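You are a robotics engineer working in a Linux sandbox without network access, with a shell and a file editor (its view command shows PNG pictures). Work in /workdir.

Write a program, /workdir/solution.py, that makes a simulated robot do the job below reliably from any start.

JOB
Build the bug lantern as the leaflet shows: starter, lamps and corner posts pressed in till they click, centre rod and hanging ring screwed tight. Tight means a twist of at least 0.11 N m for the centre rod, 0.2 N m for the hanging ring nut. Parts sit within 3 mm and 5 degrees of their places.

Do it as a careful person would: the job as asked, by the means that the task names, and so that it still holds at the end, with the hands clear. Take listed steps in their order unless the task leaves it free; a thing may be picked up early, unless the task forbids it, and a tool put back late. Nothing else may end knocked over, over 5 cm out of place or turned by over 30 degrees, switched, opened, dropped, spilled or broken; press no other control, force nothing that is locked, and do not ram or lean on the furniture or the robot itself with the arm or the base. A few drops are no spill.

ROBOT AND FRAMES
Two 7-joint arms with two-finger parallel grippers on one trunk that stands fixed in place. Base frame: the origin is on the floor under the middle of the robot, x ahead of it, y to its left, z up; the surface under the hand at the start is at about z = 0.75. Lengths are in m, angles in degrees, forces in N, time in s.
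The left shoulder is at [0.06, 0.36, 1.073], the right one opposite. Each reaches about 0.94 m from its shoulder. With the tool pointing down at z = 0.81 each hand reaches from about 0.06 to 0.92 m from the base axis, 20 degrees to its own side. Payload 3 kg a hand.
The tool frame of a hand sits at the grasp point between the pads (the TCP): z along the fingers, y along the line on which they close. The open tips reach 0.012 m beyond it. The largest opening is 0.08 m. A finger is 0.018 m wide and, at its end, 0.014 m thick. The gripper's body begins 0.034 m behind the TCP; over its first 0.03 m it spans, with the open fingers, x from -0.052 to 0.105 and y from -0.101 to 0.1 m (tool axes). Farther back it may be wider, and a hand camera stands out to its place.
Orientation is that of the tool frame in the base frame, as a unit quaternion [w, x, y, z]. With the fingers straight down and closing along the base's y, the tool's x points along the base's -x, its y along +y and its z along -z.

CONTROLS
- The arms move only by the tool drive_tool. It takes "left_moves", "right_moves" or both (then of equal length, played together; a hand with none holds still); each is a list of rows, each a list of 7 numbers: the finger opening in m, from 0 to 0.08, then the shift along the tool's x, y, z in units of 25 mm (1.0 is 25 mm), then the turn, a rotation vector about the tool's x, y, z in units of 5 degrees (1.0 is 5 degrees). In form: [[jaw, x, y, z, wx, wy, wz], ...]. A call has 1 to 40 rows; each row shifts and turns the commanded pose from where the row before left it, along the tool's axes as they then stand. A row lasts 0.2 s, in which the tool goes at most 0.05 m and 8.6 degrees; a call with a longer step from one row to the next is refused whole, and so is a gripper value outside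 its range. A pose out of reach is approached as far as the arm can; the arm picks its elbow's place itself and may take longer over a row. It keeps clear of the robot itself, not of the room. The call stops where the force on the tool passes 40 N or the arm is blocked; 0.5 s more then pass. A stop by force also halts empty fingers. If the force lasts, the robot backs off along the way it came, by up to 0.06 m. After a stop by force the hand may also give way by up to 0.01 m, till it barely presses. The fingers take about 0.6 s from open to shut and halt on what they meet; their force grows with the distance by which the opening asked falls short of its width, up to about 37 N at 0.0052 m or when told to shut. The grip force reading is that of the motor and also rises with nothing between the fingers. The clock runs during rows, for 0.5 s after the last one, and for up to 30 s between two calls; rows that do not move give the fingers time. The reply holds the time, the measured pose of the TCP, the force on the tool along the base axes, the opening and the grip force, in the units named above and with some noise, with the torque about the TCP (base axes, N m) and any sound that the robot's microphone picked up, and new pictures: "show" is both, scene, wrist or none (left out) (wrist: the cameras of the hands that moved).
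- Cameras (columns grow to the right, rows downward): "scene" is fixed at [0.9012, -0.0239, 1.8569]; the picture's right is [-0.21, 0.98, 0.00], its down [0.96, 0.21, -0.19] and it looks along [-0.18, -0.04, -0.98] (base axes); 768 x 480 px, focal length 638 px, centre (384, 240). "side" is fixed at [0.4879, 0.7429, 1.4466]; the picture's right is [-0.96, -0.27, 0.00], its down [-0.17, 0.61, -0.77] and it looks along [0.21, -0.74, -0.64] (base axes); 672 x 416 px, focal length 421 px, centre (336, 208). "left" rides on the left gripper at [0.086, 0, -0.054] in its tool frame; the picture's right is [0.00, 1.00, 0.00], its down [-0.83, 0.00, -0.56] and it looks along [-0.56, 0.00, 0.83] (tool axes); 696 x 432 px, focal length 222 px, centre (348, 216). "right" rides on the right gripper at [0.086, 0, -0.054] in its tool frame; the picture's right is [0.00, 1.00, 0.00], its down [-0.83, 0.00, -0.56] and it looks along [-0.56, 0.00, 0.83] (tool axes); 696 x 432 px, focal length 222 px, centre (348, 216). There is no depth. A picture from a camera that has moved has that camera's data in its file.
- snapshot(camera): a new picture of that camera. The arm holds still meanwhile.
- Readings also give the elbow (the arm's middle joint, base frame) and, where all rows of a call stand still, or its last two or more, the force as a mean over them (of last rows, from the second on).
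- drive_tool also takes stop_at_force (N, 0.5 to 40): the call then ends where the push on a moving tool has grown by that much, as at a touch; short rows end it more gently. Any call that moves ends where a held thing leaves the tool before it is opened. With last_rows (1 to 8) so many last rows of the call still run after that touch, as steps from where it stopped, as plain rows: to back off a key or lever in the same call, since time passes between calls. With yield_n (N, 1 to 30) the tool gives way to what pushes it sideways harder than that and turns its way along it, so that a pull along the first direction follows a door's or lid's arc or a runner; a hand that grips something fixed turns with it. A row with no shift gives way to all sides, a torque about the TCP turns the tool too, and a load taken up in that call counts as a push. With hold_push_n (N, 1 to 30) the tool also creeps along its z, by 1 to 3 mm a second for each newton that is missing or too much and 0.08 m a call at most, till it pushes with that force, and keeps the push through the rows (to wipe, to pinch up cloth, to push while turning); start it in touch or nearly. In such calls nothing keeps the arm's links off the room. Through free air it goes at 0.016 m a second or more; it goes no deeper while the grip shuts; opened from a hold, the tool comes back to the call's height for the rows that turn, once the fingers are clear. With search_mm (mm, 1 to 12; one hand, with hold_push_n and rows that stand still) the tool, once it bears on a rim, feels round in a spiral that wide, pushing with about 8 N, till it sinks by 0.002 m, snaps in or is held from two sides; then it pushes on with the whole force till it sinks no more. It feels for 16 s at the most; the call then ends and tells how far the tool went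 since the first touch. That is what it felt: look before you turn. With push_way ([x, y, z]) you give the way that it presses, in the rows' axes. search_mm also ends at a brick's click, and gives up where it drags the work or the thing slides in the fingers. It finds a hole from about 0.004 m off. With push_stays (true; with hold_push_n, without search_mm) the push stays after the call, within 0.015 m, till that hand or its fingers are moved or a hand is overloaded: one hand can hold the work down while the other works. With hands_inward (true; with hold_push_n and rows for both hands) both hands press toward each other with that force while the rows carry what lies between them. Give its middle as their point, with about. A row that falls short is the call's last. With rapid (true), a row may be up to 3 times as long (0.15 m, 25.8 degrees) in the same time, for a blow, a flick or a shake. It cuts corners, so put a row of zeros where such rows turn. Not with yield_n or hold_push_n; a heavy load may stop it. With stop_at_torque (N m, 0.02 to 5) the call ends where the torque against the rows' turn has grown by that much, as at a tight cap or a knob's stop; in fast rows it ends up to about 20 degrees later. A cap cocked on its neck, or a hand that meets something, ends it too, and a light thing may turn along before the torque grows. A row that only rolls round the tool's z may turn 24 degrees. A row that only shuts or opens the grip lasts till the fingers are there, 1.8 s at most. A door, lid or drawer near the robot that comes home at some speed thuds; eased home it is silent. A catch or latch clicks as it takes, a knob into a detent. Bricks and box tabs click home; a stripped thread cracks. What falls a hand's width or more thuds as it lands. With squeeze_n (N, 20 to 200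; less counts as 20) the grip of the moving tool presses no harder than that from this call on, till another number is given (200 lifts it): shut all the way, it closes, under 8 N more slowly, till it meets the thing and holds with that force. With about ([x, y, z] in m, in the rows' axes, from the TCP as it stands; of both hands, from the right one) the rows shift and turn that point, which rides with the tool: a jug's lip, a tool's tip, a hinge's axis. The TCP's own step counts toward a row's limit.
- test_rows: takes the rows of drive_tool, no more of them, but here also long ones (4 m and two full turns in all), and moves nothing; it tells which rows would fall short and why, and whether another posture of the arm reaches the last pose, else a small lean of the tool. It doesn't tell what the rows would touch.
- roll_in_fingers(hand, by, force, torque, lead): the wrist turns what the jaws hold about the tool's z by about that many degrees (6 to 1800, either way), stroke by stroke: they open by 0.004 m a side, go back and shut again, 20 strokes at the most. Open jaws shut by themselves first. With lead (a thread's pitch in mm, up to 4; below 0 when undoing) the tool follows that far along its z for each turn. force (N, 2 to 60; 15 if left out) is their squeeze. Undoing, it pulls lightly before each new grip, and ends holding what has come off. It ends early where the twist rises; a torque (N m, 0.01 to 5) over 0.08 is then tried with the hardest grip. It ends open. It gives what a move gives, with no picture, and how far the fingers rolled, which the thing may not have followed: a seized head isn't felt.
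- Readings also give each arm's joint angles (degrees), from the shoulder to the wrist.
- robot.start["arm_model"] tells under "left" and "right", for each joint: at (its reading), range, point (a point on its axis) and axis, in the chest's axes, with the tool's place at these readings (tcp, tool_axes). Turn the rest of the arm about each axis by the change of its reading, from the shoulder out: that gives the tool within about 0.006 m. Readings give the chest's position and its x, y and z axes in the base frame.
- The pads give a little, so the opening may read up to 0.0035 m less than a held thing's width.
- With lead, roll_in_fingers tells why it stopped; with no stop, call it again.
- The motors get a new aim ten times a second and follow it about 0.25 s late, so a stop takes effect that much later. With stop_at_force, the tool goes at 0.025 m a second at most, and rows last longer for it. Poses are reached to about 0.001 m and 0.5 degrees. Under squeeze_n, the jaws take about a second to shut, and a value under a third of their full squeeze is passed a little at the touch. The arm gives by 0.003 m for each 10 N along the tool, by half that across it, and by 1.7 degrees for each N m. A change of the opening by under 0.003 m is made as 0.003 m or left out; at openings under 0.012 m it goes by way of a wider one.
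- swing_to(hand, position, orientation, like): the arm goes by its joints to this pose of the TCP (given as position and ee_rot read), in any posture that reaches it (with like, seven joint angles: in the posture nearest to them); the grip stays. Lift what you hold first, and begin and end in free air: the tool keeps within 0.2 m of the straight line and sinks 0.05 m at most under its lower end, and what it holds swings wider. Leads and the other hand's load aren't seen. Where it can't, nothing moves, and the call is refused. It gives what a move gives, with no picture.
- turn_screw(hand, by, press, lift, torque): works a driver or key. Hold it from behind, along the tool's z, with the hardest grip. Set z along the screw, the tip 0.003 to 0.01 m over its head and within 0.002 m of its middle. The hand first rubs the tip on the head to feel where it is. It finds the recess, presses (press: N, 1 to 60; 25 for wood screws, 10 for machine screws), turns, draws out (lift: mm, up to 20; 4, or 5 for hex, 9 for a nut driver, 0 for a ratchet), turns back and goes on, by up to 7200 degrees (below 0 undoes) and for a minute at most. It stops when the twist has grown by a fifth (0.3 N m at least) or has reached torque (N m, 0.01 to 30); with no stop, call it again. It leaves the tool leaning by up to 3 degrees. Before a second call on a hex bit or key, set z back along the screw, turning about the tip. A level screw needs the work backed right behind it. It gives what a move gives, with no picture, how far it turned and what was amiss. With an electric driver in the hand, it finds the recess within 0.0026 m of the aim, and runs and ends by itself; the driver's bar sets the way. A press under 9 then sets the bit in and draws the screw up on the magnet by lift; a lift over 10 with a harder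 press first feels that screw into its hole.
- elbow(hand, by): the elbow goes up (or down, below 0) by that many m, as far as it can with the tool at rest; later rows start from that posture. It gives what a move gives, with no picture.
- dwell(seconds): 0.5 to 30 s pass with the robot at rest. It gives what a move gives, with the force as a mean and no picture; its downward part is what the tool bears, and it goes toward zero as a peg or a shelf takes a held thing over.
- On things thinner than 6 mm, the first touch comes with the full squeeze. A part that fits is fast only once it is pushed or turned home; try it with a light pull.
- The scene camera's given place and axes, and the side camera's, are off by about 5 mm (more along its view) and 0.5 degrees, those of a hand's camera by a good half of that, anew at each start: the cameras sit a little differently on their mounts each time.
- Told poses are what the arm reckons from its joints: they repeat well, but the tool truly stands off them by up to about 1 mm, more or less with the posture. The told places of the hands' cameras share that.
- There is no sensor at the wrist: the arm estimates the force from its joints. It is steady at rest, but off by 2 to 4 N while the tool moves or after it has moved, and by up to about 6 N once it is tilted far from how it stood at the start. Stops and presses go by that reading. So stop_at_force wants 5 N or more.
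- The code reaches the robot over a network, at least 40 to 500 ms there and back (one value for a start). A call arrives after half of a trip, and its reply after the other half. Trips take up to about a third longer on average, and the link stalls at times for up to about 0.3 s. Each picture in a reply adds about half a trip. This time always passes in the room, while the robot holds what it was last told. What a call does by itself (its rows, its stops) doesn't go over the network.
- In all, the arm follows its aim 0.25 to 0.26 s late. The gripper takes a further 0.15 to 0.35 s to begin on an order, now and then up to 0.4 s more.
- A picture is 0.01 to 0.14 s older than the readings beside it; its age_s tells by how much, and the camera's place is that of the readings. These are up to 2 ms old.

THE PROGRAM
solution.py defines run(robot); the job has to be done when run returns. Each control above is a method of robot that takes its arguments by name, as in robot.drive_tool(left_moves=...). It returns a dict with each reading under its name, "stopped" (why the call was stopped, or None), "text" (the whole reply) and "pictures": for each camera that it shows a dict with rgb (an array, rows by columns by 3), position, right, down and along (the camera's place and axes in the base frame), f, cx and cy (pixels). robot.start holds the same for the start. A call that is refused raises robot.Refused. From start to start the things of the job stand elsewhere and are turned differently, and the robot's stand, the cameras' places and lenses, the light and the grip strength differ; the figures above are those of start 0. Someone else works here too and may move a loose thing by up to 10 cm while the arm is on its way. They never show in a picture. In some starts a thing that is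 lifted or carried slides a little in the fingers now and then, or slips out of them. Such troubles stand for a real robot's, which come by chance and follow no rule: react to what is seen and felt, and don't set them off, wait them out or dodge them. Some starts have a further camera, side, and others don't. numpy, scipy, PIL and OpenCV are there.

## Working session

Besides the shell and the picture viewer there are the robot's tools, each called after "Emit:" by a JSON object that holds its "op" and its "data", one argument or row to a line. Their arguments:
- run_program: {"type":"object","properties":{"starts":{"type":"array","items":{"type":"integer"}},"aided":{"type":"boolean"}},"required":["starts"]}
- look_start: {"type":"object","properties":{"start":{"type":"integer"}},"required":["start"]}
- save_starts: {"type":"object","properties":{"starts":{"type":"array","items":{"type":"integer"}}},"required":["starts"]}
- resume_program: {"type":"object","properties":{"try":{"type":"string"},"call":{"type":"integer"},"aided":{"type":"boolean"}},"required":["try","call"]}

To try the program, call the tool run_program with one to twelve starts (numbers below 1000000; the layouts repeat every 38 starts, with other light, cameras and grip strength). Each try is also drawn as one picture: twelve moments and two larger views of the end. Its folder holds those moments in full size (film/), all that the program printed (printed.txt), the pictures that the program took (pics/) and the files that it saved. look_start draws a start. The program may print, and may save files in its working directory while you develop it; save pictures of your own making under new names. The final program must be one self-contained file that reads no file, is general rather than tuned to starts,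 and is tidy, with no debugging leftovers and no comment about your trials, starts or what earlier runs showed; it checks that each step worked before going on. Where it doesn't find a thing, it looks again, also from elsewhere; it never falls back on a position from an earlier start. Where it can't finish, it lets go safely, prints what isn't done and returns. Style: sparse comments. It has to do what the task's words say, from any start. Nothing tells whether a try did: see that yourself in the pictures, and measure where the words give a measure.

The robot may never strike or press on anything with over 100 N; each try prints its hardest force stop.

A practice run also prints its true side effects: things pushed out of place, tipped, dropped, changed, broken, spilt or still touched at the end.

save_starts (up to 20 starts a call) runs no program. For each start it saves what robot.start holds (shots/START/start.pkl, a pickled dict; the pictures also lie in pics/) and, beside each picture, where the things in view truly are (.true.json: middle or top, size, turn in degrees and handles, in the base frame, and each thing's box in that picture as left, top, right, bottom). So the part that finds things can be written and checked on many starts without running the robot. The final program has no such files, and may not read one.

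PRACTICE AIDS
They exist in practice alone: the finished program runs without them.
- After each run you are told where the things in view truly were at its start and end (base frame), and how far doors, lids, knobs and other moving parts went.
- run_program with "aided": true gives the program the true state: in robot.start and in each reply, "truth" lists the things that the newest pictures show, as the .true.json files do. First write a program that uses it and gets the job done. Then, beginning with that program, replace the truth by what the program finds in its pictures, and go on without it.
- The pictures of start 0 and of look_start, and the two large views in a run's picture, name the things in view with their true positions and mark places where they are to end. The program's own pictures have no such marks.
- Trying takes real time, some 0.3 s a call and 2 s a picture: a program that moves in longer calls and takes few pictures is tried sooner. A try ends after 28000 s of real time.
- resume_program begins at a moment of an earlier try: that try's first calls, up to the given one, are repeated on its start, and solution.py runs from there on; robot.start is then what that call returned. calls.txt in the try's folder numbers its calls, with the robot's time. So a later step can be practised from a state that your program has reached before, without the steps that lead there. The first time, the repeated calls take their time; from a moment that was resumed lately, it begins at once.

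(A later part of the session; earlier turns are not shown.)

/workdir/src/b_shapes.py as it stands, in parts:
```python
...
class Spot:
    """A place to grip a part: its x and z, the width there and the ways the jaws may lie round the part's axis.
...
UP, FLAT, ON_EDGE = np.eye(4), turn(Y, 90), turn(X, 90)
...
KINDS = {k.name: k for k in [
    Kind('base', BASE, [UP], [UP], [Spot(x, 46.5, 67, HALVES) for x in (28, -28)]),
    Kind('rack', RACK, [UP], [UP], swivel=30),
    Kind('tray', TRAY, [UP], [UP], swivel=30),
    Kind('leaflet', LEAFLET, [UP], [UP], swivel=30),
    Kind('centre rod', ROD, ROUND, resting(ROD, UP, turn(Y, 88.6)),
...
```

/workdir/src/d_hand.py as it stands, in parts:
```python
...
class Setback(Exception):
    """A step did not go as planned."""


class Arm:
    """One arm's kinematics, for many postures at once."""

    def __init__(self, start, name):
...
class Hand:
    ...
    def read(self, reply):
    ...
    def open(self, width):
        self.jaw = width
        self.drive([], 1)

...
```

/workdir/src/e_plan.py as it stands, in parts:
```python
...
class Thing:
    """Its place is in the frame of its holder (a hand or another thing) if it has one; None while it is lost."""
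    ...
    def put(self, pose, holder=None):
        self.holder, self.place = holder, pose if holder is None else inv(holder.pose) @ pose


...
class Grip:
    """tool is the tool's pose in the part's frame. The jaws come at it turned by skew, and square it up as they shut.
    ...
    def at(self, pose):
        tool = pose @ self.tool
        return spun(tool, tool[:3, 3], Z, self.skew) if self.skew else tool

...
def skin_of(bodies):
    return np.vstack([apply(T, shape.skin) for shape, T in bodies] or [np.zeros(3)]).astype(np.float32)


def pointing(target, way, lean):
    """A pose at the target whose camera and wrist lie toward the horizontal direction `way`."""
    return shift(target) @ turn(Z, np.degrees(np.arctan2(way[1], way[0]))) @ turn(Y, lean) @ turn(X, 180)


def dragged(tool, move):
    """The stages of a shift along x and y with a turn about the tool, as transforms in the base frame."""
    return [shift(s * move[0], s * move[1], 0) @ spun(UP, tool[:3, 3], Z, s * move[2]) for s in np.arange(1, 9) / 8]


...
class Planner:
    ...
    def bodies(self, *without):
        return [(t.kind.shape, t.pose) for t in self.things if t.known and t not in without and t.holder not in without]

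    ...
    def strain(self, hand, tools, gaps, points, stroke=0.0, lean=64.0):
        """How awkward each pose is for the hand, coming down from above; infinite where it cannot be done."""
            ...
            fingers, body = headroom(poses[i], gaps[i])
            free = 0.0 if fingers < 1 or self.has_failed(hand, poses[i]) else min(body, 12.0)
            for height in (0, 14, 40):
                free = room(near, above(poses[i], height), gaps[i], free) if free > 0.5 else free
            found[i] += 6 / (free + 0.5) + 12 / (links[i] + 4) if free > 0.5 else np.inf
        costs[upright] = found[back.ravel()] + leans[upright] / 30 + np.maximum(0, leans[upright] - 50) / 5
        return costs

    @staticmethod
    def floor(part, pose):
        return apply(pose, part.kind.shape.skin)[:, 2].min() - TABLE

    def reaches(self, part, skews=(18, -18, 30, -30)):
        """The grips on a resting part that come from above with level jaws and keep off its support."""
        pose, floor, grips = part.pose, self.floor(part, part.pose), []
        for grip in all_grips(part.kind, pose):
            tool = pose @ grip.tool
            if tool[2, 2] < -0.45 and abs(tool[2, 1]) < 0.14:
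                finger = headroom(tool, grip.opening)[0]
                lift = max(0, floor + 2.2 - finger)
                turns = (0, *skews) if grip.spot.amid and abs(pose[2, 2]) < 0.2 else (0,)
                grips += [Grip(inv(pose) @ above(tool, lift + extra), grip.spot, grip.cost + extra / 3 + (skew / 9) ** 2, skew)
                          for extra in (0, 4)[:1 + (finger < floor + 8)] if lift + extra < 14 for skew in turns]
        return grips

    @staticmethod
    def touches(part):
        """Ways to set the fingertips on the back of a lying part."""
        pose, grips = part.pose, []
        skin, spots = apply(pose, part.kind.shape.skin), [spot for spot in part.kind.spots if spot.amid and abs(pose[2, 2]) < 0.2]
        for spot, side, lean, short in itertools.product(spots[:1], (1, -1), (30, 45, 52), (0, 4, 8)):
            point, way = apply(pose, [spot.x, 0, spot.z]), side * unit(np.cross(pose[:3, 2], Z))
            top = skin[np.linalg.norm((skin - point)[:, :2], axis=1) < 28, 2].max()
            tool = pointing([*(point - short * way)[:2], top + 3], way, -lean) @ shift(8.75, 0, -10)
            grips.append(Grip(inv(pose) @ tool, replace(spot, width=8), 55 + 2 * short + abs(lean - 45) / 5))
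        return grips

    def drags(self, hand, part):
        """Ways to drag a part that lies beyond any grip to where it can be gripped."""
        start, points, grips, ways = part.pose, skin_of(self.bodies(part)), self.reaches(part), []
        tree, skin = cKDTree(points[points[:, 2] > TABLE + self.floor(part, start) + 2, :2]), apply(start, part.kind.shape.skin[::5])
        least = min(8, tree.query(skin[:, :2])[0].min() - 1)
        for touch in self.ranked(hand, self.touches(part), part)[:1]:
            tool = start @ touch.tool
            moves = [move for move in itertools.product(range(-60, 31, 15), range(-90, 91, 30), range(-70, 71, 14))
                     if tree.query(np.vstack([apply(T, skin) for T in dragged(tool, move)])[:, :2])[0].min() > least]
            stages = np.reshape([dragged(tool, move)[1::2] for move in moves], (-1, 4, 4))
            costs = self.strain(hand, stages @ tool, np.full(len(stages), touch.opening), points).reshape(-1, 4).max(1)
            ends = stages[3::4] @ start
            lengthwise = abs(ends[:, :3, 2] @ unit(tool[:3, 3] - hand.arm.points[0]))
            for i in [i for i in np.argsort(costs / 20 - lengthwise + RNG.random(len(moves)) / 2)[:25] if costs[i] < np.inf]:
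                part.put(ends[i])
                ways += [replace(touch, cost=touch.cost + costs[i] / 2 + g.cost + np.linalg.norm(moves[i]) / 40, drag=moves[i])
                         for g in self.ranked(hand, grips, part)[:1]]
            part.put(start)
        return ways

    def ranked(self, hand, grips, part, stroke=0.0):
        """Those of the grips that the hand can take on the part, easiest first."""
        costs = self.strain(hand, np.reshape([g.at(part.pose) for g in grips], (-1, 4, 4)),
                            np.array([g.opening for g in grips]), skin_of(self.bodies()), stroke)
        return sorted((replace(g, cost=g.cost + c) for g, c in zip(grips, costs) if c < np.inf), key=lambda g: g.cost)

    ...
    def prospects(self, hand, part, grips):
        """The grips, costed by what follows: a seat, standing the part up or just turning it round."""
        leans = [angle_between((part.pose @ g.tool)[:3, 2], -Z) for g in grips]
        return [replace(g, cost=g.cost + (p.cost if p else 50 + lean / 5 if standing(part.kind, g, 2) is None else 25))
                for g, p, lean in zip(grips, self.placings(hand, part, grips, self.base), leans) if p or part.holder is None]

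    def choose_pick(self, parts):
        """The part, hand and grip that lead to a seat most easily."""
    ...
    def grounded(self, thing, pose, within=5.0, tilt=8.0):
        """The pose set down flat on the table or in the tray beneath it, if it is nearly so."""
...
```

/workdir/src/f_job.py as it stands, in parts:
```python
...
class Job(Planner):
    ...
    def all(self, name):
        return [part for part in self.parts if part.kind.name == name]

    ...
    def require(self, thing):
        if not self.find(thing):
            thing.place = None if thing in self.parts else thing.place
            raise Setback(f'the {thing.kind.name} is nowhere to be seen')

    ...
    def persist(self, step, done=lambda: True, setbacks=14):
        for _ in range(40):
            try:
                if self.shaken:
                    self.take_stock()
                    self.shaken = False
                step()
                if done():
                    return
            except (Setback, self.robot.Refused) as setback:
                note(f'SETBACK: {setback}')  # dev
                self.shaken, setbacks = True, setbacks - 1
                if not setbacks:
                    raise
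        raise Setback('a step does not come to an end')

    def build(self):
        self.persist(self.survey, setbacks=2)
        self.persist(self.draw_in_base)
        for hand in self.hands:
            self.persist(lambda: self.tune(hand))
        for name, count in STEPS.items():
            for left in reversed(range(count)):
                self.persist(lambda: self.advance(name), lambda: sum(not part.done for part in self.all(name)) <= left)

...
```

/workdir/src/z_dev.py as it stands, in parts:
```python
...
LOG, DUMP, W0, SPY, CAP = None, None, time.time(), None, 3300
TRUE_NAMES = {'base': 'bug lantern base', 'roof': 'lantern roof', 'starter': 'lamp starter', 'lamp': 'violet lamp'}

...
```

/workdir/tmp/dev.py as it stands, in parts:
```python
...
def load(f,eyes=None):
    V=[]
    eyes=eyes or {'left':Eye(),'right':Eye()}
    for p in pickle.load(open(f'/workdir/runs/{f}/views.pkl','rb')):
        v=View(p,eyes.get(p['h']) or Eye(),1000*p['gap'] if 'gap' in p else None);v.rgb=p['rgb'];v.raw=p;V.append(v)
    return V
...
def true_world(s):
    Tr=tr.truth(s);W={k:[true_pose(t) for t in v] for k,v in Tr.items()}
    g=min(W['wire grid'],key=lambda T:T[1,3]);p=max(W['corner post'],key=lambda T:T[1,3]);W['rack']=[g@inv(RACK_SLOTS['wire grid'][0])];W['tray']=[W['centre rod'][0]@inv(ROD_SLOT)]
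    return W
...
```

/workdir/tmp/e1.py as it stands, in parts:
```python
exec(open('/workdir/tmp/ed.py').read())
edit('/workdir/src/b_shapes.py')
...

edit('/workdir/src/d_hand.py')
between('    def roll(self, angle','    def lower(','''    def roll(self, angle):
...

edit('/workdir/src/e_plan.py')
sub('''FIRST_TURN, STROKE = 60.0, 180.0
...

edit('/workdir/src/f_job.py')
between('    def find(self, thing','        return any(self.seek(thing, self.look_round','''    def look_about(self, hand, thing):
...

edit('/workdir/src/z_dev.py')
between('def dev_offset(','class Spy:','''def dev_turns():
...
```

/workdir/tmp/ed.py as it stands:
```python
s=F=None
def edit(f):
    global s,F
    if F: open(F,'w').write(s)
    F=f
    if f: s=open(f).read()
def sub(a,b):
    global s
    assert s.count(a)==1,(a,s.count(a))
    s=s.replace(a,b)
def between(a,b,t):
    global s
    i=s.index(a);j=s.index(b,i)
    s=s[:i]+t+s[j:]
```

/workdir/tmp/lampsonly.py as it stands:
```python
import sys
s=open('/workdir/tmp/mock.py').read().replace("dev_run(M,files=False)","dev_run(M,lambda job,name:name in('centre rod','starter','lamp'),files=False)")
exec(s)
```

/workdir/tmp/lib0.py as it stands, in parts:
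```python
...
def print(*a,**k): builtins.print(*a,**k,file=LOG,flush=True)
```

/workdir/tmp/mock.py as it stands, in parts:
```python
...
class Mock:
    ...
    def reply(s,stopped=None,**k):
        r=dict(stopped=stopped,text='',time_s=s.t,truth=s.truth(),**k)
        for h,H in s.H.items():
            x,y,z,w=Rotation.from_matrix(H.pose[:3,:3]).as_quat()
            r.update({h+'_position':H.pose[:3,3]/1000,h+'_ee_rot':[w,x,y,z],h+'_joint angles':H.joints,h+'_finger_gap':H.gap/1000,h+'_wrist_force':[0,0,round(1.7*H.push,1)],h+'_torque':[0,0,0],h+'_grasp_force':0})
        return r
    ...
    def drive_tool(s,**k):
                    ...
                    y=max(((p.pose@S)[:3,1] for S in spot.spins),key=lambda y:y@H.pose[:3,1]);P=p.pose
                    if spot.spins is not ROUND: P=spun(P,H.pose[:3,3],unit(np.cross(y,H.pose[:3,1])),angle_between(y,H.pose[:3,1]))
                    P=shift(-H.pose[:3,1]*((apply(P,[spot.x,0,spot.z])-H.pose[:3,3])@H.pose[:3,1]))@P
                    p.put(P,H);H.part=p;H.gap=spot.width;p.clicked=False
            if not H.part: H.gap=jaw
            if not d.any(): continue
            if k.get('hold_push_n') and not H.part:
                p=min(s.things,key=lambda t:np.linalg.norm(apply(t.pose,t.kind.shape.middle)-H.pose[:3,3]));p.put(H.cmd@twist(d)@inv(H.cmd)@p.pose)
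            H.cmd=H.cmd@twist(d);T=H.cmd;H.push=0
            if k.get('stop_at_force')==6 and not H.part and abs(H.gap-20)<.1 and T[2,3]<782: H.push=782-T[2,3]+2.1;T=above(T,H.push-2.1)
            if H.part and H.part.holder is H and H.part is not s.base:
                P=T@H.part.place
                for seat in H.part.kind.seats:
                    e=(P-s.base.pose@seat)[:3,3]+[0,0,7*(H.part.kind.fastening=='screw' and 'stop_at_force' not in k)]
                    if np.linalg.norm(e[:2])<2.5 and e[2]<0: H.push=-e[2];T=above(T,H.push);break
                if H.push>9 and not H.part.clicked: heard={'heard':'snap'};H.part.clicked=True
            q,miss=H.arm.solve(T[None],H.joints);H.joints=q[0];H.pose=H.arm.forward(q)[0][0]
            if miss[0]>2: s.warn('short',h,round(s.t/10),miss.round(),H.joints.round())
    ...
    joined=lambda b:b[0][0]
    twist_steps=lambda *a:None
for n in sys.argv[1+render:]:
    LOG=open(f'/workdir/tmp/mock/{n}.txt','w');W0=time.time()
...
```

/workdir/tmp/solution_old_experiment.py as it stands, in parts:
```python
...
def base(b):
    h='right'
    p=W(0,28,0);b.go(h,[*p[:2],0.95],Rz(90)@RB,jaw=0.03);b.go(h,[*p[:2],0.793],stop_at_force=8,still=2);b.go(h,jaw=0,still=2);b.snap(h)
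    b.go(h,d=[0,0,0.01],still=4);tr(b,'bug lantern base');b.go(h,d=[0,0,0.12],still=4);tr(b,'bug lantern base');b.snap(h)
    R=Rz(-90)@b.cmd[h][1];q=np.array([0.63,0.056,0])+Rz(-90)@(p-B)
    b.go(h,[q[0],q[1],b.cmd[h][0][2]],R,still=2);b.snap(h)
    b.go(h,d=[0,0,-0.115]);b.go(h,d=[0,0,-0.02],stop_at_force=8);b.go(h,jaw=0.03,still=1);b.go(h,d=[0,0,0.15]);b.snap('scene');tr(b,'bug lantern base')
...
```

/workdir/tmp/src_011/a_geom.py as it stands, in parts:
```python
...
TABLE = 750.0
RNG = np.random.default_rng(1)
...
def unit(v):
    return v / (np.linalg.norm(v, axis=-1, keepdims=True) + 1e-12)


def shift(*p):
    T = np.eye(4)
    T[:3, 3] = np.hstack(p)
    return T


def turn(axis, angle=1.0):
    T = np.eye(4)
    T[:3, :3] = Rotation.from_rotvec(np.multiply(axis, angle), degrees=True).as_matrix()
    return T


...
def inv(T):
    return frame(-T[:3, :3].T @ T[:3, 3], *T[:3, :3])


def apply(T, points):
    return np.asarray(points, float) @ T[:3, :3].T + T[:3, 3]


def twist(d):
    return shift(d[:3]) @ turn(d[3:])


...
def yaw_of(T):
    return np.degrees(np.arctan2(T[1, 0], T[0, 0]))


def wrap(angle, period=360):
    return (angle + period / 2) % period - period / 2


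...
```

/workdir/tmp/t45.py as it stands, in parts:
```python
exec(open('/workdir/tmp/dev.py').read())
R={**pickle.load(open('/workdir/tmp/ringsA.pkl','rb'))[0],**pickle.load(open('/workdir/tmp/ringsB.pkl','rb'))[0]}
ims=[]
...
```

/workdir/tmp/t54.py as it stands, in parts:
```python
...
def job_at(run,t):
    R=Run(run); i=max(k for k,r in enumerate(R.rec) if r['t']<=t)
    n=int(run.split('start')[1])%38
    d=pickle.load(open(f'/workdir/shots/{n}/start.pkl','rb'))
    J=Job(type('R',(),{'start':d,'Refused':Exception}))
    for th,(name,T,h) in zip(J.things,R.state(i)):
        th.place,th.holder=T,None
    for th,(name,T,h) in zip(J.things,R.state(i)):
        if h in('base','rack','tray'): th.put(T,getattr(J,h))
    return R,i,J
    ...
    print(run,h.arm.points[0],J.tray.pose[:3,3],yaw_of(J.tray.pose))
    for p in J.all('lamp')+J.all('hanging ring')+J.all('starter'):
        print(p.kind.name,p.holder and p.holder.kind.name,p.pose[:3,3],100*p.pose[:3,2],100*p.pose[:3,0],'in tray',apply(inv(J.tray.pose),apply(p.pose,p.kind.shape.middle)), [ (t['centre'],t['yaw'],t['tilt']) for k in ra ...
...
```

```bash
cd /workdir; for f in runs/01[01]*/log.txt runs/009*/log.txt; do awk -v f=$(dirname $f|cut -c6-) '/ PICK /{p=$5" "$6; n++} /SETBACK.*left the tool/{print f, $2, p, "pick#" n}' $f; done; cd tmp; cat > e2.py <<'EOF'
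exec(open('/workdir/tmp/ed.py').read())
edit('/workdir/src/e_plan.py')
between('    @staticmethod\n    def touches(','    def ranked(','''    @staticmethod
    def touches(part):
        """Ways to set the fingertips on the back of a lying part: close together at its foot, or apart along it."""
        pose, shape, grips = part.pose, part.kind.shape, []
        skin, sideways = apply(pose, shape.skin), unit(np.cross(pose[:3, 2], Z))
        for (z, gap), yaw in itertools.product(((12, 4), (61, 20), (78, 20)), range(0, 360, 30)):
            askew, point, way = abs(wrap(yaw, 180)), apply(pose, [0, 0, z]), apply(turn(Z, yaw), sideways)
            if abs(pose[2, 2]) < 0.3 and z < 2 * shape.middle[2] and (gap < 10 or askew < 45):
                top = skin[np.linalg.norm((skin - point)[:, :2], axis=1) < gap / 2 + 18, 2].max()
                grips += [Grip(inv(pose) @ pointing([*(point - short * way)[:2], top + 3], way, -lean) @ shift(8.75, 0, -10),
                               Spot(0, z, gap - 12, [yaw]), 55 + short + abs(lean - 45) / 5 + askew / 45)
                          for lean in (30, 45, 52) for short in (0, 4, 8)]
        return grips

    def drags(self, hand, part):
        """Ways to drag a part that lies beyond any grip to where it can be gripped, or at least toward there."""
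        start, points, skin = part.pose, skin_of(self.bodies(part)), apply(part.pose, part.kind.shape.skin[::8])
        tree = cKDTree(points[points[:, 2] > TABLE + self.floor(part, start) + 2, :2])
        least = min(8, tree.query(skin[:, :2])[0].min() - 1)

        def remoteness(pose):
            ends = (apply(pose, np.outer([0.25, 1.75], part.kind.shape.middle)) - hand.arm.points[0])[:, :2]
            return (np.maximum(np.linalg.norm(ends, axis=1), 750) - 100 * abs(unit(ends) @ pose[:2, 2])).min()

        touches, found = {}, []
        for touch in self.ranked(hand, self.touches(part), part):
            touches.setdefault((touch.spot.z, *touch.spot.spins), touch)
        for touch in list(touches.values())[:6]:
            tool = start @ touch.tool
            moves = RNG.uniform([-70, -90, -70], [30, 90, 70], (200, 3)) * RNG.uniform(0.4, 1, (200, 3))
            stages = np.array([dragged(tool, move) for move in moves])
            clear = tree.query(skin @ stages[..., :2, :3].swapaxes(2, 3) + stages[..., None, :2, 3])[0].min((1, 2)) > least
            gains = remoteness(start) - np.array([remoteness(T @ start) for T in stages[:, -1]])
            moves, stages, gains = (a[clear & (gains > 8)] for a in (moves, stages, gains))
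            costs = self.strain(hand, (stages[:, 3::4] @ tool).reshape(-1, 4, 4), np.full(2 * len(moves), touch.opening), points)
            for move, T, gain, cost in zip(moves, stages[:, -1], gains, costs.reshape(-1, 2).max(1)):
                way = replace(touch, cost=touch.cost + cost / 2 + np.linalg.norm(move) / 40, drag=move)
                found += [(way.cost - gain / 3, way, T @ start)] if cost < np.inf else []
        ways, onward = [], self.prospects(hand, part, self.reaches(part)) if found else []
        for score, way, end in sorted(found, key=lambda f: f[0])[:30]:
            part.put(end)
            after = [way.cost + g.cost / 4 for g in self.ranked(hand, onward, part)]
            ways.append(replace(way, cost=min(after, default=score + 100)))
        part.put(start)
        return ways

''')
edit('/workdir/src/z_dev.py')
edit(None)
EOF
python3 e2.py; cat > t56.py <<'EOF'
__name__='x';exec(open('/workdir/tmp/t54.py').read())
R={**pickle.load(open('/workdir/tmp/ringsA.pkl','rb'))[0],**pickle.load(open('/workdir/tmp/ringsB.pkl','rb'))[0]}
def world(n):
    d=pickle.load(open(f'/workdir/shots/{n}/start.pkl','rb'));Rb=type('R',(),{'start':d});W=true_world(n)
    H=[Hand(Rb,'left'),Hand(Rb,'right')];mid=(W['rack'][0]+W['tray'][0])[:3,3]/2;rng=np.random.default_rng(n)
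    th=[Thing(KINDS['base'],at(mid[0]-55,mid[1],750)),Thing(KINDS['rack'],W['rack'][0]),Thing(KINDS['tray'],W['tray'][0]),Thing(KINDS['leaflet'],at(mid[0]+205,mid[1]+20,750,rng.uniform(-12,12))),Thing(KINDS['roof'],W['lantern roof'][0]),Thing(KINDS['hanging ring'],R[n])]
    L=[Thing(KINDS['lamp']) for _ in range(2)];P=Planner(H,th+L)
    for part,T in zip(L,W['violet lamp']): part.put(P.grounded(part,T,100))
    return P,L
def play(tag,P,L):
    out=[];t=time.time();L=list(L)
    for step in range(8):
        if not L: break
        try: part,h,g=P.choose_pick(L)
        except Setback as e: out.append('STUCK');break
        if g.drag is None: out.append('grip%d/%.0f'%(g.spot.z,g.cost));L.remove(part);part.place=None;continue
        out.append('drag z%d %s %.0f'%(g.spot.z,np.round(g.drag).astype(int),g.cost));part.put(dragged(g.at(part.pose),g.drag*[1,1,.8])[-1]@part.pose)
    print(tag,' | '.join(out),'%.0fs'%(time.time()-t),flush=True)
for a in sys.argv[1:]:
    if ':' in a:
        run,t=a.split(':');_,i,J=job_at(run,int(t));play(a,J,[p for p in J.all('lamp') if p.holder is None])
    else: play(a,*world(int(a)))
EOF
export OMP_NUM_THREADS=1; (python3 t56.py 011_start40:559 011_start66:481 2 4 5 6 7 10 13 > o1.txt 2>&1 &  python3 t56.py 22 24 27 28 29 32 34 15 > o2.txt 2>&1; wait); cat o1.txt o2.txt
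```

```text
010_start332 596 lamp right pick#5
011_start40 517 lamp right pick#8
011_start53 506 lamp right pick#7
011_start53 795 lamp right pick#11
011_start67 378 centre rod pick#3
011_start67 698 centre rod pick#7
011_start76 314 centre rod pick#3
011_start40:559 drag z12 [-38   0 -20] 75 | grip12/57 28s
011_start66:481 drag z61 [  9 -17  48] 73 | grip76/43 13s
2 grip12/56 | drag z12 [-34 -75 -31] 76 | grip12/54 53s
4 grip76/31 | drag z12 [ -4 -21 -41] 76 | grip61/44 12s
5 grip91/8 | grip76/37 2s
6 grip91/5 | drag z12 [-31   2 -36] 75 | grip12/58 25s
7 grip61/40 | drag z78 [11 -2 64] 70 | grip76/29 13s
10 grip91/29 | drag z61 [15 13 18] 70 | grip76/31 14s
13 drag z78 [ -5   1 -32] 67 | grip91/28 | drag z61 [ 16 -11 -24] 70 | grip76/46 23s
22 grip91/4 | grip61/71 12s
24 grip76/38 | drag z61 [-33 -75 -43] 71 | grip91/31 17s
27 grip88/6 | grip76/36 2s
28 grip88/32 | drag z61 [  9 -17  48] 73 | grip76/38 13s
29 grip12/51 | drag z78 [-49 -23 -35] 70 | grip91/30 25s
32 grip91/4 | drag z78 [-30 -22  67] 70 | grip76/29 15s
34 grip61/70 | drag z61 [ -3 -25 -34] 74 | grip12/52 48s
15 grip91/29 | STUCK 3s
```

```bash
cd /workdir/tmp; cat > e3.py <<'EOF'
exec(open('/workdir/tmp/ed.py').read())
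edit('/workdir/src/e_plan.py')
between('        def remoteness(pose):','        part.put(start)\n','''        def hardship(T):
            ends = (apply(T @ start, np.outer([0.25, 1.75], part.kind.shape.middle)) - hand.arm.points[0])[:, :2]
            remote = np.maximum(np.linalg.norm(ends, axis=1), 750) - 100 * abs(unit(ends) @ (T @ start)[:2, 2])
            return remote.min() - np.minimum(tree.query(apply(T, skin)[:, :2])[0], 35).mean()

        touches, found = {}, []
        for touch in self.ranked(hand, self.touches(part), part):
            touches.setdefault((touch.spot.z, *touch.spot.spins), touch)
        for touch in list(touches.values())[:6]:
            tool = start @ touch.tool
            moves = RNG.uniform([-70, -90, -70], [30, 90, 70], (150, 3)) * RNG.uniform(0.4, 1, (150, 3))
            stages = np.array([dragged(tool, move) for move in moves])
            clear = tree.query(skin @ stages[..., :2, :3].swapaxes(2, 3) + stages[..., None, :2, 3])[0].min((1, 2)) > least
            moves, stages = moves[clear], stages[clear]
            costs = self.strain(hand, (stages[:, 3::4] @ tool).reshape(-1, 4, 4), np.full(2 * len(moves), touch.opening), points)
            found += [(replace(touch, cost=touch.cost + cost / 2 + np.linalg.norm(move) / 40, drag=move), T, hardship(UP) - hardship(T))
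                      for move, T, cost in zip(moves, stages[:, -1], costs.reshape(-1, 2).max(1)) if cost < np.inf]
        ways, onward = [], self.prospects(hand, part, self.reaches(part)) if found else []
        for way, T, gain in sorted(found, key=lambda f: f[0].cost - f[2] / 3)[:30]:
            part.put(T @ start)
            ways += [replace(way, cost=way.cost + g.cost / 4) for g in self.ranked(hand, onward, part)[:1]]
            ways += [replace(way, cost=way.cost + 100 - gain / 3)] if gain > 8 else []
''')
edit(None)
EOF
python3 e3.py; export OMP_NUM_THREADS=1; (python3 t56.py 011_start40:559 011_start66:481 $(seq 0 16) > o1.txt 2>&1 &  python3 t56.py $(seq 17 37) > o2.txt 2>&1; wait); cat o1.txt o2.txt
```

```text
011_start40:559 drag z12 [-33  16 -30] 75 | grip12/56 26s
011_start66:481 drag z78 [  3 -22  49] 73 | grip76/43 11s
0 grip91/4 | grip12/56 13s
1 grip76/32 | drag z78 [-20   6  53] 70 | grip91/28 15s
2 grip12/56 | drag z12 [-39 -79 -37] 76 | grip12/54 52s
3 grip76/29 | grip76/38 2s
4 grip76/31 | drag z12 [-28 -41 -32] 74 | grip76/43 12s
5 grip91/8 | grip76/37 2s
6 grip91/5 | drag z12 [-33 -14 -45] 76 | grip12/56 25s
7 grip61/40 | drag z78 [ 9 43 63] 71 | grip76/28 13s
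8 grip91/4 | grip76/28 2s
9 grip12/59 | drag z78 [  0 -12 -34] 68 | grip76/31 37s
10 grip91/29 | drag z78 [16 13 24] 70 | grip91/30 15s
11 grip91/4 | grip12/64 14s
12 grip91/28 | grip91/29 2s
13 drag z78 [-14 -11 -26] 67 | grip91/29 | drag z61 [12 13 -9] 70 | grip76/39 35s
14 grip76/36 | grip61/36 2s
15 grip91/29 | drag z61 [  3 -19 -12] 67 | grip76/30 17s
16 grip91/4 | grip91/29 2s
17 grip76/29 | grip61/43 2s
18 grip76/31 | grip61/45 2s
19 grip91/4 | grip12/58 14s
20 grip76/36 | grip12/55 14s
21 grip76/36 | drag z78 [  3 -22  49] 70 | grip91/31 14s
22 grip91/4 | grip61/71 12s
23 grip91/31 | drag z61 [-29 -11  62] 70 | grip91/28 15s
24 grip76/38 | drag z61 [-38  -3 -44] 72 | grip91/30 14s
25 grip12/54 | drag z12 [-24   7  19] 75 | grip12/55 52s
26 grip91/4 | drag z12 [ -9 -28 -54] 71 | grip91/28 14s
27 grip88/6 | grip76/36 1s
28 grip88/32 | drag z61 [ 5 -1 51] 73 | grip76/35 12s
29 grip12/51 | drag z78 [-41  -1 -31] 70 | grip76/32 35s
30 grip42/56 | drag z61 [-10  13  63] 70 | grip76/32 40s
31 grip91/4 | grip91/56 14s
32 grip91/4 | drag z61 [-15 -21  62] 70 | grip76/29 15s
33 grip91/4 | grip12/54 15s
34 grip61/70 | drag z78 [ 4 -2 48] 70 | grip76/28 48s
35 grip76/33 | grip76/35 2s
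36 grip91/4 | grip91/4 1s
37 grip91/4 | grip91/29 2s
```

```bash
cd /workdir/tmp; cat > e4.py <<'EOF'
exec(open('/workdir/tmp/ed.py').read())
edit('/workdir/src/e_plan.py')
sub("        touches, found = {}, []\n","        touches, found, now = {}, [], hardship(UP)\n")
sub("T, hardship(UP) - hardship(T))","T, now - hardship(T))")
edit('/workdir/src/d_hand.py')
sub('''    """A step did not go as planned."""
''','''    """A step did not go as planned."""


class Missing(Setback):
    """A search of the whole table came to nothing."""
''')
edit('/workdir/src/f_job.py')
sub("raise Setback(f'the {thing.kind.name} is nowhere","raise Missing(f'the {thing.kind.name} is nowhere")
sub('''                self.shaken, setbacks = True, setbacks - 1
                if not setbacks:
''','''                self.shaken, setbacks = True, setbacks - (4 if isinstance(setback, Missing) else 1)
                if setbacks <= 0:
''')
sub("self.persist(self.survey, setbacks=2)","self.persist(self.survey, setbacks=6)")
edit('/workdir/tmp/mock.py')
sub("h+'_torque':[0,0,0]","h+'_torque':[0,0,.35*bool(H.part and getattr(H.part,'spin',0)>2165)]")
sub("            H.cmd=H.cmd@twist(d);T=H.cmd;H.push=0\n","            if H.part and H.part.kind.fastening=='screw' and np.linalg.norm((H.part.pose-s.base.pose)[:2,3])<3: H.part.spin=getattr(H.part,'spin',0)-H.cmd[2,:3]@d[3:]\n            H.cmd=H.cmd@twist(d);T=H.cmd;H.push=0\n")
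sub("    twist_steps=lambda *a:None\n","")
sub("abs(H.gap-20)<.1 and T[2,3]<782","min(abs(H.gap-20),abs(H.gap-4))<.1 and T[2,3]<782")
edit(None)
EOF
python3 e4.py; export OMP_NUM_THREADS=1; (python3 mock.py 2 28 > o1.txt 2>&1 &  python3 mock.py 6 22 > o2.txt 2>&1; wait); cat o1.txt o2.txt; grep -h 'TWIST\|PICK centre\|PICK hang' mock/2.txt | cut -c1-200
```

```text
Still running in the background as job /tmp/bash_jobs.1000/f9d84a62ead4 (pid 9364).
```

```bash
cd /workdir/tmp; cat o1.txt o2.txt; for n in 2 28 6 22; do echo == $n; tail -n 2 mock/$n.txt | cut -c1-200; done; grep -h 'TWIST\|PICK centre\|PICK hang\|SETB' mock/2.txt | cut -c1-200 | head -30
```

```text
2 lays 2 skews [] drags 0 ValueError: The truth value of an array with more than one element is ambiguous. Use a.any() or a.all()
28 lays 1 skews [] drags 0 ValueError: The truth value of an array with more than one element is ambiguous. Use a.any() or a.all()
6 lays 0 skews [] drags 0 ValueError: The truth value of an array with more than one element is ambiguous. Use a.any() or a.all()
== 2
ValueError: The truth value of an array with more than one element is ambiguous. Use a.any() or a.all()

== 28
ValueError: The truth value of an array with more than one element is ambiguous. Use a.any() or a.all()

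== 6
ValueError: The truth value of an array with more than one element is ambiguous. Use a.any() or a.all()

== 22
  542   774  574   sight0 0.80 [-0. -0. -0. -0.  0. -0.] ERR [0. 0. 0.] tilt 0.0/0.0 yaw 120.0/120.0
  542   774  574   sight1 0.80 [-0. -0. -0. -0.  0. -0.] ERR [0. 0. 0.] tilt 0.0/0.0 yaw 120.0/120.0
    5   114    6 PICK centre rod right spot(0,134,w5) at [  0.   0. 134.] along [  -0.    0. -100.] x [-87. -50.   0.] skew 0 drag None cost 4.6 lean 0 [  6.  46.   0.  77.  -0.  57. -24.]
    6   141    7 PICK centre rod right spot(0,134,w5) at [  0.   0. 134.] along [  -0.   -0. -100.] x [ 50. -87.   0.] skew 0 drag None cost 2.7 lean 0 [ 34.  39.   0.  85.  -0.  57. -86.]
    8   256    9 PICK centre rod right spot(0,102,w18.4) at [  0.   0. 102.] along [ -0. -71. -71.] x [ -0. -71.  71.] skew 0 drag None cost 6.2 lean 45 [ 66.  41. -34. 104. -51.  18. -79.]
    8   278   10   TWIST 2160.0 0.0 [('base', np.float64(-90.0), 772), (' rod', np.float64(60.0), 860), ('ring', np.float64(-49.9), 778)]
    8   283   10   TWIST 2180.0 0.35 [('base', np.float64(-90.0), 772), (' rod', np.float64(40.0), 860), ('ring', np.float64(-49.9), 778)]
```

```bash
cd /workdir/tmp; sed -i 's/drag=move), T, now/drag=tuple(move)), T, now/' ../src/e_plan.py; grep -h 'PICK\|LAY\|SETB\|DONE\|WARN' mock/22.txt | sed -E 's/ +/ /g; s/ at \[.*skew/ skew/' | cut -c1-150 | head -50
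```

```text
 1 28 33 PICK base right spot(28,46.5,w67) skew 0 drag None cost 1.2 lean 0 [ 29. 62. 0. 63. -0. 56. -56.]
 6 122 38 PICK centre rod right spot(0,134,w5) skew 0 drag None cost 5.3 lean 0 [ 2. 60. 0. 51. -0. 69. -28.]
 6 150 38 DONE centre rod
 6 150 39 PICK centre rod right spot(0,134,w5) skew 0 drag None cost 2.7 lean 0 [ 29. 43. 0. 78. -0. 60. -91.]
 8 264 40 PICK centre rod right spot(0,102,w18.4) skew 0 drag None cost 6.2 lean 45 [ 60. 44. -36. 102. -47. 12. -86.]
 9 293 42 PICK starter right spot(0,27,w20.8) skew 0 drag None cost 26.0 lean 0 [ -5. 37. 0. 113. 0. 30. -65.]
 39 306 71 LAY starter [ 675. -405. 754.] z[ 0 0 100] yaw 40.0
 39 325 72 PICK starter right spot(0,27,w20.8) skew 0 drag None cost 26.0 lean 0 [ -4. 38. 0. 111. 0. 31. 16.]
 68 337 100 LAY starter [ 723. -405. 754.] z[ 0 0 100] yaw 100.0
 69 354 101 PICK starter right spot(0,27,w20.8) skew 0 drag None cost 26.0 lean 0 [-4. 44. 0. 99. 0. 37. 16.]
 97 365 129 LAY starter [ 747. -345. 754.] z[ 0 0 100] yaw 120.0
 98 381 130 PICK starter right spot(0,27,w20.8) skew 0 drag None cost 26.0 lean 0 [ 1. 47. 0. 92. -0. 40. 1.]
 133 392 165 LAY starter [ 723. -405. 754.] z[ 0 0 100] yaw 120.0
 134 408 166 PICK starter right spot(0,27,w20.8) skew 0 drag None cost 26.0 lean 0 [-4. 44. 0. 99. 0. 37. -4.]
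 166 419 198 LAY starter [ 723. -405. 754.] z[ 0 0 100] yaw 80.0
 167 437 199 PICK starter right spot(0,27,w20.8) skew 0 drag None cost 26.0 lean 0 [-4. 44. 0. 99. 0. 37. 6.]
 197 448 229 LAY starter [ 747. -345. 754.] z[ 0 0 100] yaw 60.0
 198 464 230 PICK starter right spot(0,27,w20.8) skew 0 drag None cost 26.0 lean 0 [ 1. 47. 0. 92. -0. 40. 1.]
 229 475 261 LAY starter [ 723. -405. 754.] z[ 0 0 100] yaw 60.0
 231 491 262 PICK starter right spot(0,27,w20.8) skew 0 drag None cost 26.0 lean 0 [-4. 44. 0. 99. 0. 37. -4.]
 263 502 295 LAY starter [ 735. -393. 754.] z[ 0 0 100] yaw 60.0
 264 517 296 PICK starter right spot(0,27,w20.8) skew 0 drag None cost 26.0 lean 0 [-3. 46. 0. 96. 0. 39. -3.]
 292 528 323 LAY starter [ 747. -345. 754.] z[ 0 0 100] yaw 60.0
 292 544 324 PICK starter right spot(0,27,w20.8) skew 0 drag None cost 26.0 lean 0 [ 1. 47. 0. 92. -0. 40. 1.]
 321 555 352 LAY starter [ 675. -405. 754.] z[ 0 0 100] yaw 40.0
 321 571 353 PICK starter right spot(0,27,w20.8) skew 0 drag None cost 26.0 lean 0 [ -4. 38. 0. 111. 0. 31. 16.]
 354 582 385 LAY starter [ 735. -405. 754.] z[ 0 0 100] yaw 20.0
 355 599 387 PICK starter right spot(0,27,w20.8) skew 0 drag None cost 26.0 lean 0 [-4. 46. 0. 96. 0. 39. 6.]
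 389 610 421 LAY starter [ 723. -405. 754.] z[ 0 0 100] yaw 20.0
 390 625 422 PICK starter right spot(0,27,w20.8) skew 0 drag None cost 26.0 lean 0 [-4. 44. 0. 99. 0. 37. 6.]
 419 636 451 LAY starter [ 711. -405. 754.] z[ 0 0 100] yaw -0.0
 420 652 452 PICK starter right spot(0,27,w20.8) skew 0 drag None cost 26.0 lean 0 [ -4. 42. 0. 102. 0. 36. -4.]
 448 663 480 LAY starter [ 675. -405. 754.] z[ 0 0 100] yaw 0.0
 449 679 480 PICK starter right spot(0,27,w20.8) skew 0 drag None cost 26.0 lean 0 [ -4. 38. 0. 111. 0. 31. -4.]
 481 690 513 LAY starter [ 675. -405. 754.] z[ 0 0 100] yaw 40.0
 483 707 515 PICK starter right spot(0,27,w20.8) skew 0 drag None cost 26.0 lean 0 [ -4. 38. 0. 111. 0. 31. 16.]
 513 718 544 LAY starter [ 723. -405. 754.] z[ 0 0 100] yaw 60.0
 513 734 545 PICK starter right spot(0,27,w20.8) skew 0 drag None cost 26.0 lean 0 [-4. 44. 0. 99. 0. 37. -4.]
 541 745 573 LAY starter [ 687. -405. 754.] z[ 0 0 100] yaw 120.0
 542 763 574 PICK starter right spot(0,27,w20.8) skew 0 drag None cost 26.0 lean 0 [ -4. 39. 0. 108. 0. 33. -4.]
```

```bash
cd /workdir/tmp; pkill -f mock.py; grep -h 'PLACE starter' ../runs/01[01]*/log.txt | sed -E 's/ +/ /g' | cut -c1-170; cat > t57.py <<'EOF'
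__name__='x';sys=__import__('sys');A=sys.argv[1:];sys.argv=sys.argv[:1];exec(open('/workdir/tmp/t56.py').read())
for n in map(int,A):
    P,L=world(n);W=true_world(n);yaw=90*round(yaw_of(W['bug lantern base'][0])/90)
    P.base.put(shift(P.base.pose[:3,3])@turn(Z,yaw));rod=Thing(KINDS['centre rod'],shift(0,0,30),P.base);st=Thing(KINDS['starter']);P.things+=[rod,st]
    pts=skin_of(P.bodies());out=[]
    for h in P.hands:
      for lean in (0,10,15,20,25,30,-10,-15,-20,-25,-30):
        T=np.array([P.base.pose@st.kind.seats[0]@shift(0,0,27)@turn(Z,a)@turn(Y,lean)@turn(X,180) for a in range(0,360,30)])
        c=P.strain(h,T,np.full(len(T),26.8),pts)
        if c.min()<99: out.append('%s%d:%.1f'%(h.name[0],lean,c.min()))
    print(n,P.base.pose[:2,3],yaw,' '.join(out))
EOF
OMP_NUM_THREADS=1 python3 t57.py $(seq 0 37)
```

```text
 1835 549 113 PLACE starter right [ 0. -48. 30.] early 0 cost 6.2 lean 15 room 2.7 [ 50. 47. -8. 89. -14. 41. -93.]
 1727 509 108 PLACE starter right [ 0. -48. 30.] early 0 cost 7.4 lean 15 room 3.4 [ 50. 55. -7. 75. -12. 48. -95.]
 1999 632 148 PLACE starter right [ 0. -48. 30.] early 0 cost 6.9 lean 30 room 2.1 [15. 69. 11. 49. 20. 69. 71.]
 1659 505 103 PLACE starter right [ 0. -48. 30.] early 0 cost 5.3 lean 15 room 3.3 [ 39. 59. -6. 67. -11. 56. -80.]
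 1144 360 90 PLACE starter right [ 0. -48. 30.] early 0 cost 5.9 lean 15 room 2.8 [ 46. 42. -9. 100. -15. 35. -97.]
 1173 404 87 PLACE starter right [ 0. -48. 30.] early 0 cost 5.6 lean 15 room 3.5 [ 40. 44. -8. 96. -14. 36. -100.]
 1106 356 84 PLACE starter right [ 0. -48. 30.] early 0 cost 5.8 lean 15 room 3.1 [ 47. 43. -8. 98. -15. 36. -95.]
 1388 433 125 PLACE starter right [ 0. -48. 30.] early 0 cost 5.5 lean 15 room 3.7 [ 40. 44. -8. 97. -14. 35. -102.]
 1219 376 121 PLACE starter right [ 0. -48. 30.] early 0 cost 6.1 lean 15 room 2.9 [ 49. 48. -8. 88. -13. 42. -92.]
 1333 477 94 PLACE starter right [ 0. -48. 30.] early 0 cost 5.5 lean 30 room 2.7 [ 19. 63. 12. 61. 22. 61. -106.]
 1941 656 167 PLACE starter right [ 0. -48. 30.] early 0 cost 6.0 lean 15 room 3.6 [26. 68. 5. 48. 9. 72. 58.]
 1129 367 96 PLACE starter right [ 0. -48. 30.] early 0 cost 6.1 lean 15 room 1.9 [ 39. 59. -7. 66. -11. 57. -79.]
 1971 744 129 PLACE starter right [ 0. -48. 30.] early 0 cost 6.6 lean 15 room 3.0 [ 47. 62. -7. 60. -11. 57. -89.]
 1184 391 94 PLACE starter right [ 0. -48. 30.] early 0 cost 5.8 lean 15 room 3.5 [ 49. 48. -8. 89. -13. 41. -96.]
 1225 393 105 PLACE starter right [ 0. -48. 30.] early 0 cost 6.0 lean 15 room 2.7 [ 46. 43. -8. 98. -15. 36. -96.]
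 1508 496 110 PLACE starter right [ 0. -48. 30.] early 0 cost 5.8 lean 15 room 3.9 [ 39. 38. -6. 110. -9. 19. -146.]
 1109 358 92 PLACE starter right [ 0. -48. 30.] early 0 cost 6.1 lean 15 room 2.9 [ 49. 48. -8. 88. -13. 42. -92.]
0 [655.   0.] -90 l20:3.4 l25:3.1 l30:4.1 l-10:4.4 r20:3.4 r25:3.1 r30:4.1 r-10:4.4
1 [650. 101.] -90 l20:3.4 l25:3.1 l30:4.1 l-10:4.4 r20:3.4 r25:3.0 r30:4.1 r-10:4.4
2 [651.  44.] -90 l20:3.4 l25:3.1 l30:4.1 l-10:4.4 r20:3.4 r25:3.1 r30:4.1 r-10:4.4
3 [655.  50.] -90 l20:3.4 l25:3.1 l30:4.1 l-10:4.4 r20:3.4 r25:3.0 r30:4.1 r-10:4.4
4 [705.   0.] -90 l20:3.4 l25:3.0 l30:4.1 l-10:4.4 r20:3.4 r25:3.1 r30:4.1 r-10:4.4
5 [655. 150.] -90 l20:3.5 l25:3.2 l30:4.6 l-10:4.3 r20:4.8 r25:4.5 r30:5.5 r-10:5.9
6 [655. 100.] -90 l20:3.4 l25:3.1 l30:4.1 l-10:4.4 r20:3.4 r25:3.1 r30:4.1 r-10:4.4
7 [655.  50.] -90 l20:3.5 l25:3.2 l30:4.2 l-10:4.3 r20:3.4 r25:3.1 r30:4.1 r-10:4.4
8 [653.  46.] -90 l20:3.5 l25:3.2 l30:4.2 l-10:4.3 r20:3.4 r25:3.1 r30:4.1 r-10:4.4
9 [655.  50.] -90 l20:3.4 l25:3.1 l30:4.1 l-10:4.4 r20:3.4 r25:3.1 r30:4.1 r-10:4.4
10 [652.   1.] -90 l20:3.4 l25:3.1 l30:4.1 l-10:4.4 r20:3.4 r25:3.0 r30:4.1 r-10:4.4
11 [655.  50.] -90 l20:3.4 l25:3.1 l30:4.1 l-10:4.4 r20:3.4 r25:3.0 r30:4.1 r-10:4.4
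12 [655. 100.] -90 l20:3.5 l25:3.2 l30:4.2 l-10:4.3 r20:3.4 r25:3.0 r30:4.1 r-10:4.4
13 [704.  -2.] -90 l20:3.4 l25:3.0 l30:4.1 l-10:4.4 r20:3.4 r25:3.0 r30:4.1 r-10:4.4
14 [655. 100.] -180 l20:3.4 l25:3.1 l30:4.1 l-10:4.4 r-10:6.6
15 [651. 106.] -90 l20:3.4 l25:3.1 l30:4.1 l-10:4.4 r20:3.4 r25:3.1 r30:4.1 r-10:4.4
16 [655. 100.] -90 l20:3.5 l25:3.2 l30:4.2 l-10:4.3 r20:3.4 r25:3.1 r30:4.1 r-10:4.4
17 [655. 100.] -90 l20:3.4 l25:3.1 l30:4.1 l-10:4.4 r20:3.4 r25:3.1 r30:4.1 r-10:4.4
18 [652.  52.] -90 l20:3.4 l25:3.1 l30:4.1 l-10:4.4 r20:3.4 r25:3.1 r30:4.1 r-10:4.4
19 [650.  -4.] -90 l20:3.4 l25:3.1 l30:4.1 l-10:4.4 r20:3.4 r25:3.1 r30:4.1 r-10:4.4
20 [659.  94.] -90 l20:3.4 l25:3.1 l30:4.1 l-10:4.4 r20:3.4 r25:3.1 r30:4.1 r-10:4.4
21 [662.  49.] 90 l20:4.2 l-10:4.5 r-10:4.9
22 [702.  -2.] 90 l-10:6.8 r-10:6.5
23 [655. -50.] -90 l20:3.4 l25:3.0 l30:4.1 l-10:4.4 r20:3.4 r25:3.1 r30:4.1 r-10:4.4
24 [655.  50.] -90 l20:3.5 l25:3.2 l30:4.2 l-10:4.3 r20:3.4 r25:3.1 r30:4.1 r-10:4.4
25 [649.  98.] -90 l20:3.4 l25:3.1 l30:4.1 l-10:4.4 r20:3.4 r25:3.1 r30:4.1 r-10:4.4
26 [652.  -1.] 180 l20:3.5 l25:3.2 l30:4.2 l-10:4.3 r20:6.1 r25:7.0 r-10:4.3
27 [655.   0.] -90 l20:3.4 l25:3.1 l30:4.1 l-10:4.4 r20:3.4 r25:3.0 r30:4.1 r-10:4.4
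28 [704.  -6.] -180 l20:3.5 l25:3.2 l30:4.2 l-10:4.3 r-10:4.4
29 [700. 105.] -90 l20:3.4 l25:3.0 l30:4.1 l-10:4.4 r20:3.4 r25:3.1 r30:4.1 r-10:4.4
30 [654. 101.] -90 l20:3.4 l25:3.0 l30:4.1 l-10:4.4 r20:3.4 r25:3.1 r30:4.1 r-10:4.4
31 [655.  50.] 90 l20:3.6 l25:5.4 l-10:4.5 r-10:4.6
32 [651.  46.] -90 l20:3.4 l25:3.1 l30:4.1 l-10:4.4 r20:3.4 r25:3.0 r30:4.1 r-10:4.4
33 [656.  55.] -90 l20:3.4 l25:3.1 l30:4.1 l-10:4.4 r20:3.4 r25:3.1 r30:4.1 r-10:4.4
34 [655.  50.] -90 l20:3.4 l25:3.1 l30:4.1 l-10:4.4 r20:3.4 r25:3.1 r30:4.1 r-10:4.4
35 [655.  50.] -180 l20:3.5 l25:3.2 l30:4.2 l-10:4.3 r-10:4.3
36 [655.   0.] -90 l20:3.4 l25:3.1 l30:4.1 l-10:4.4 r20:3.4 r25:3.1 r30:4.1 r-10:4.4
37 [655.  50.] 90 l20:3.5 l25:5.3 l-10:4.6 r-10:4.6
```

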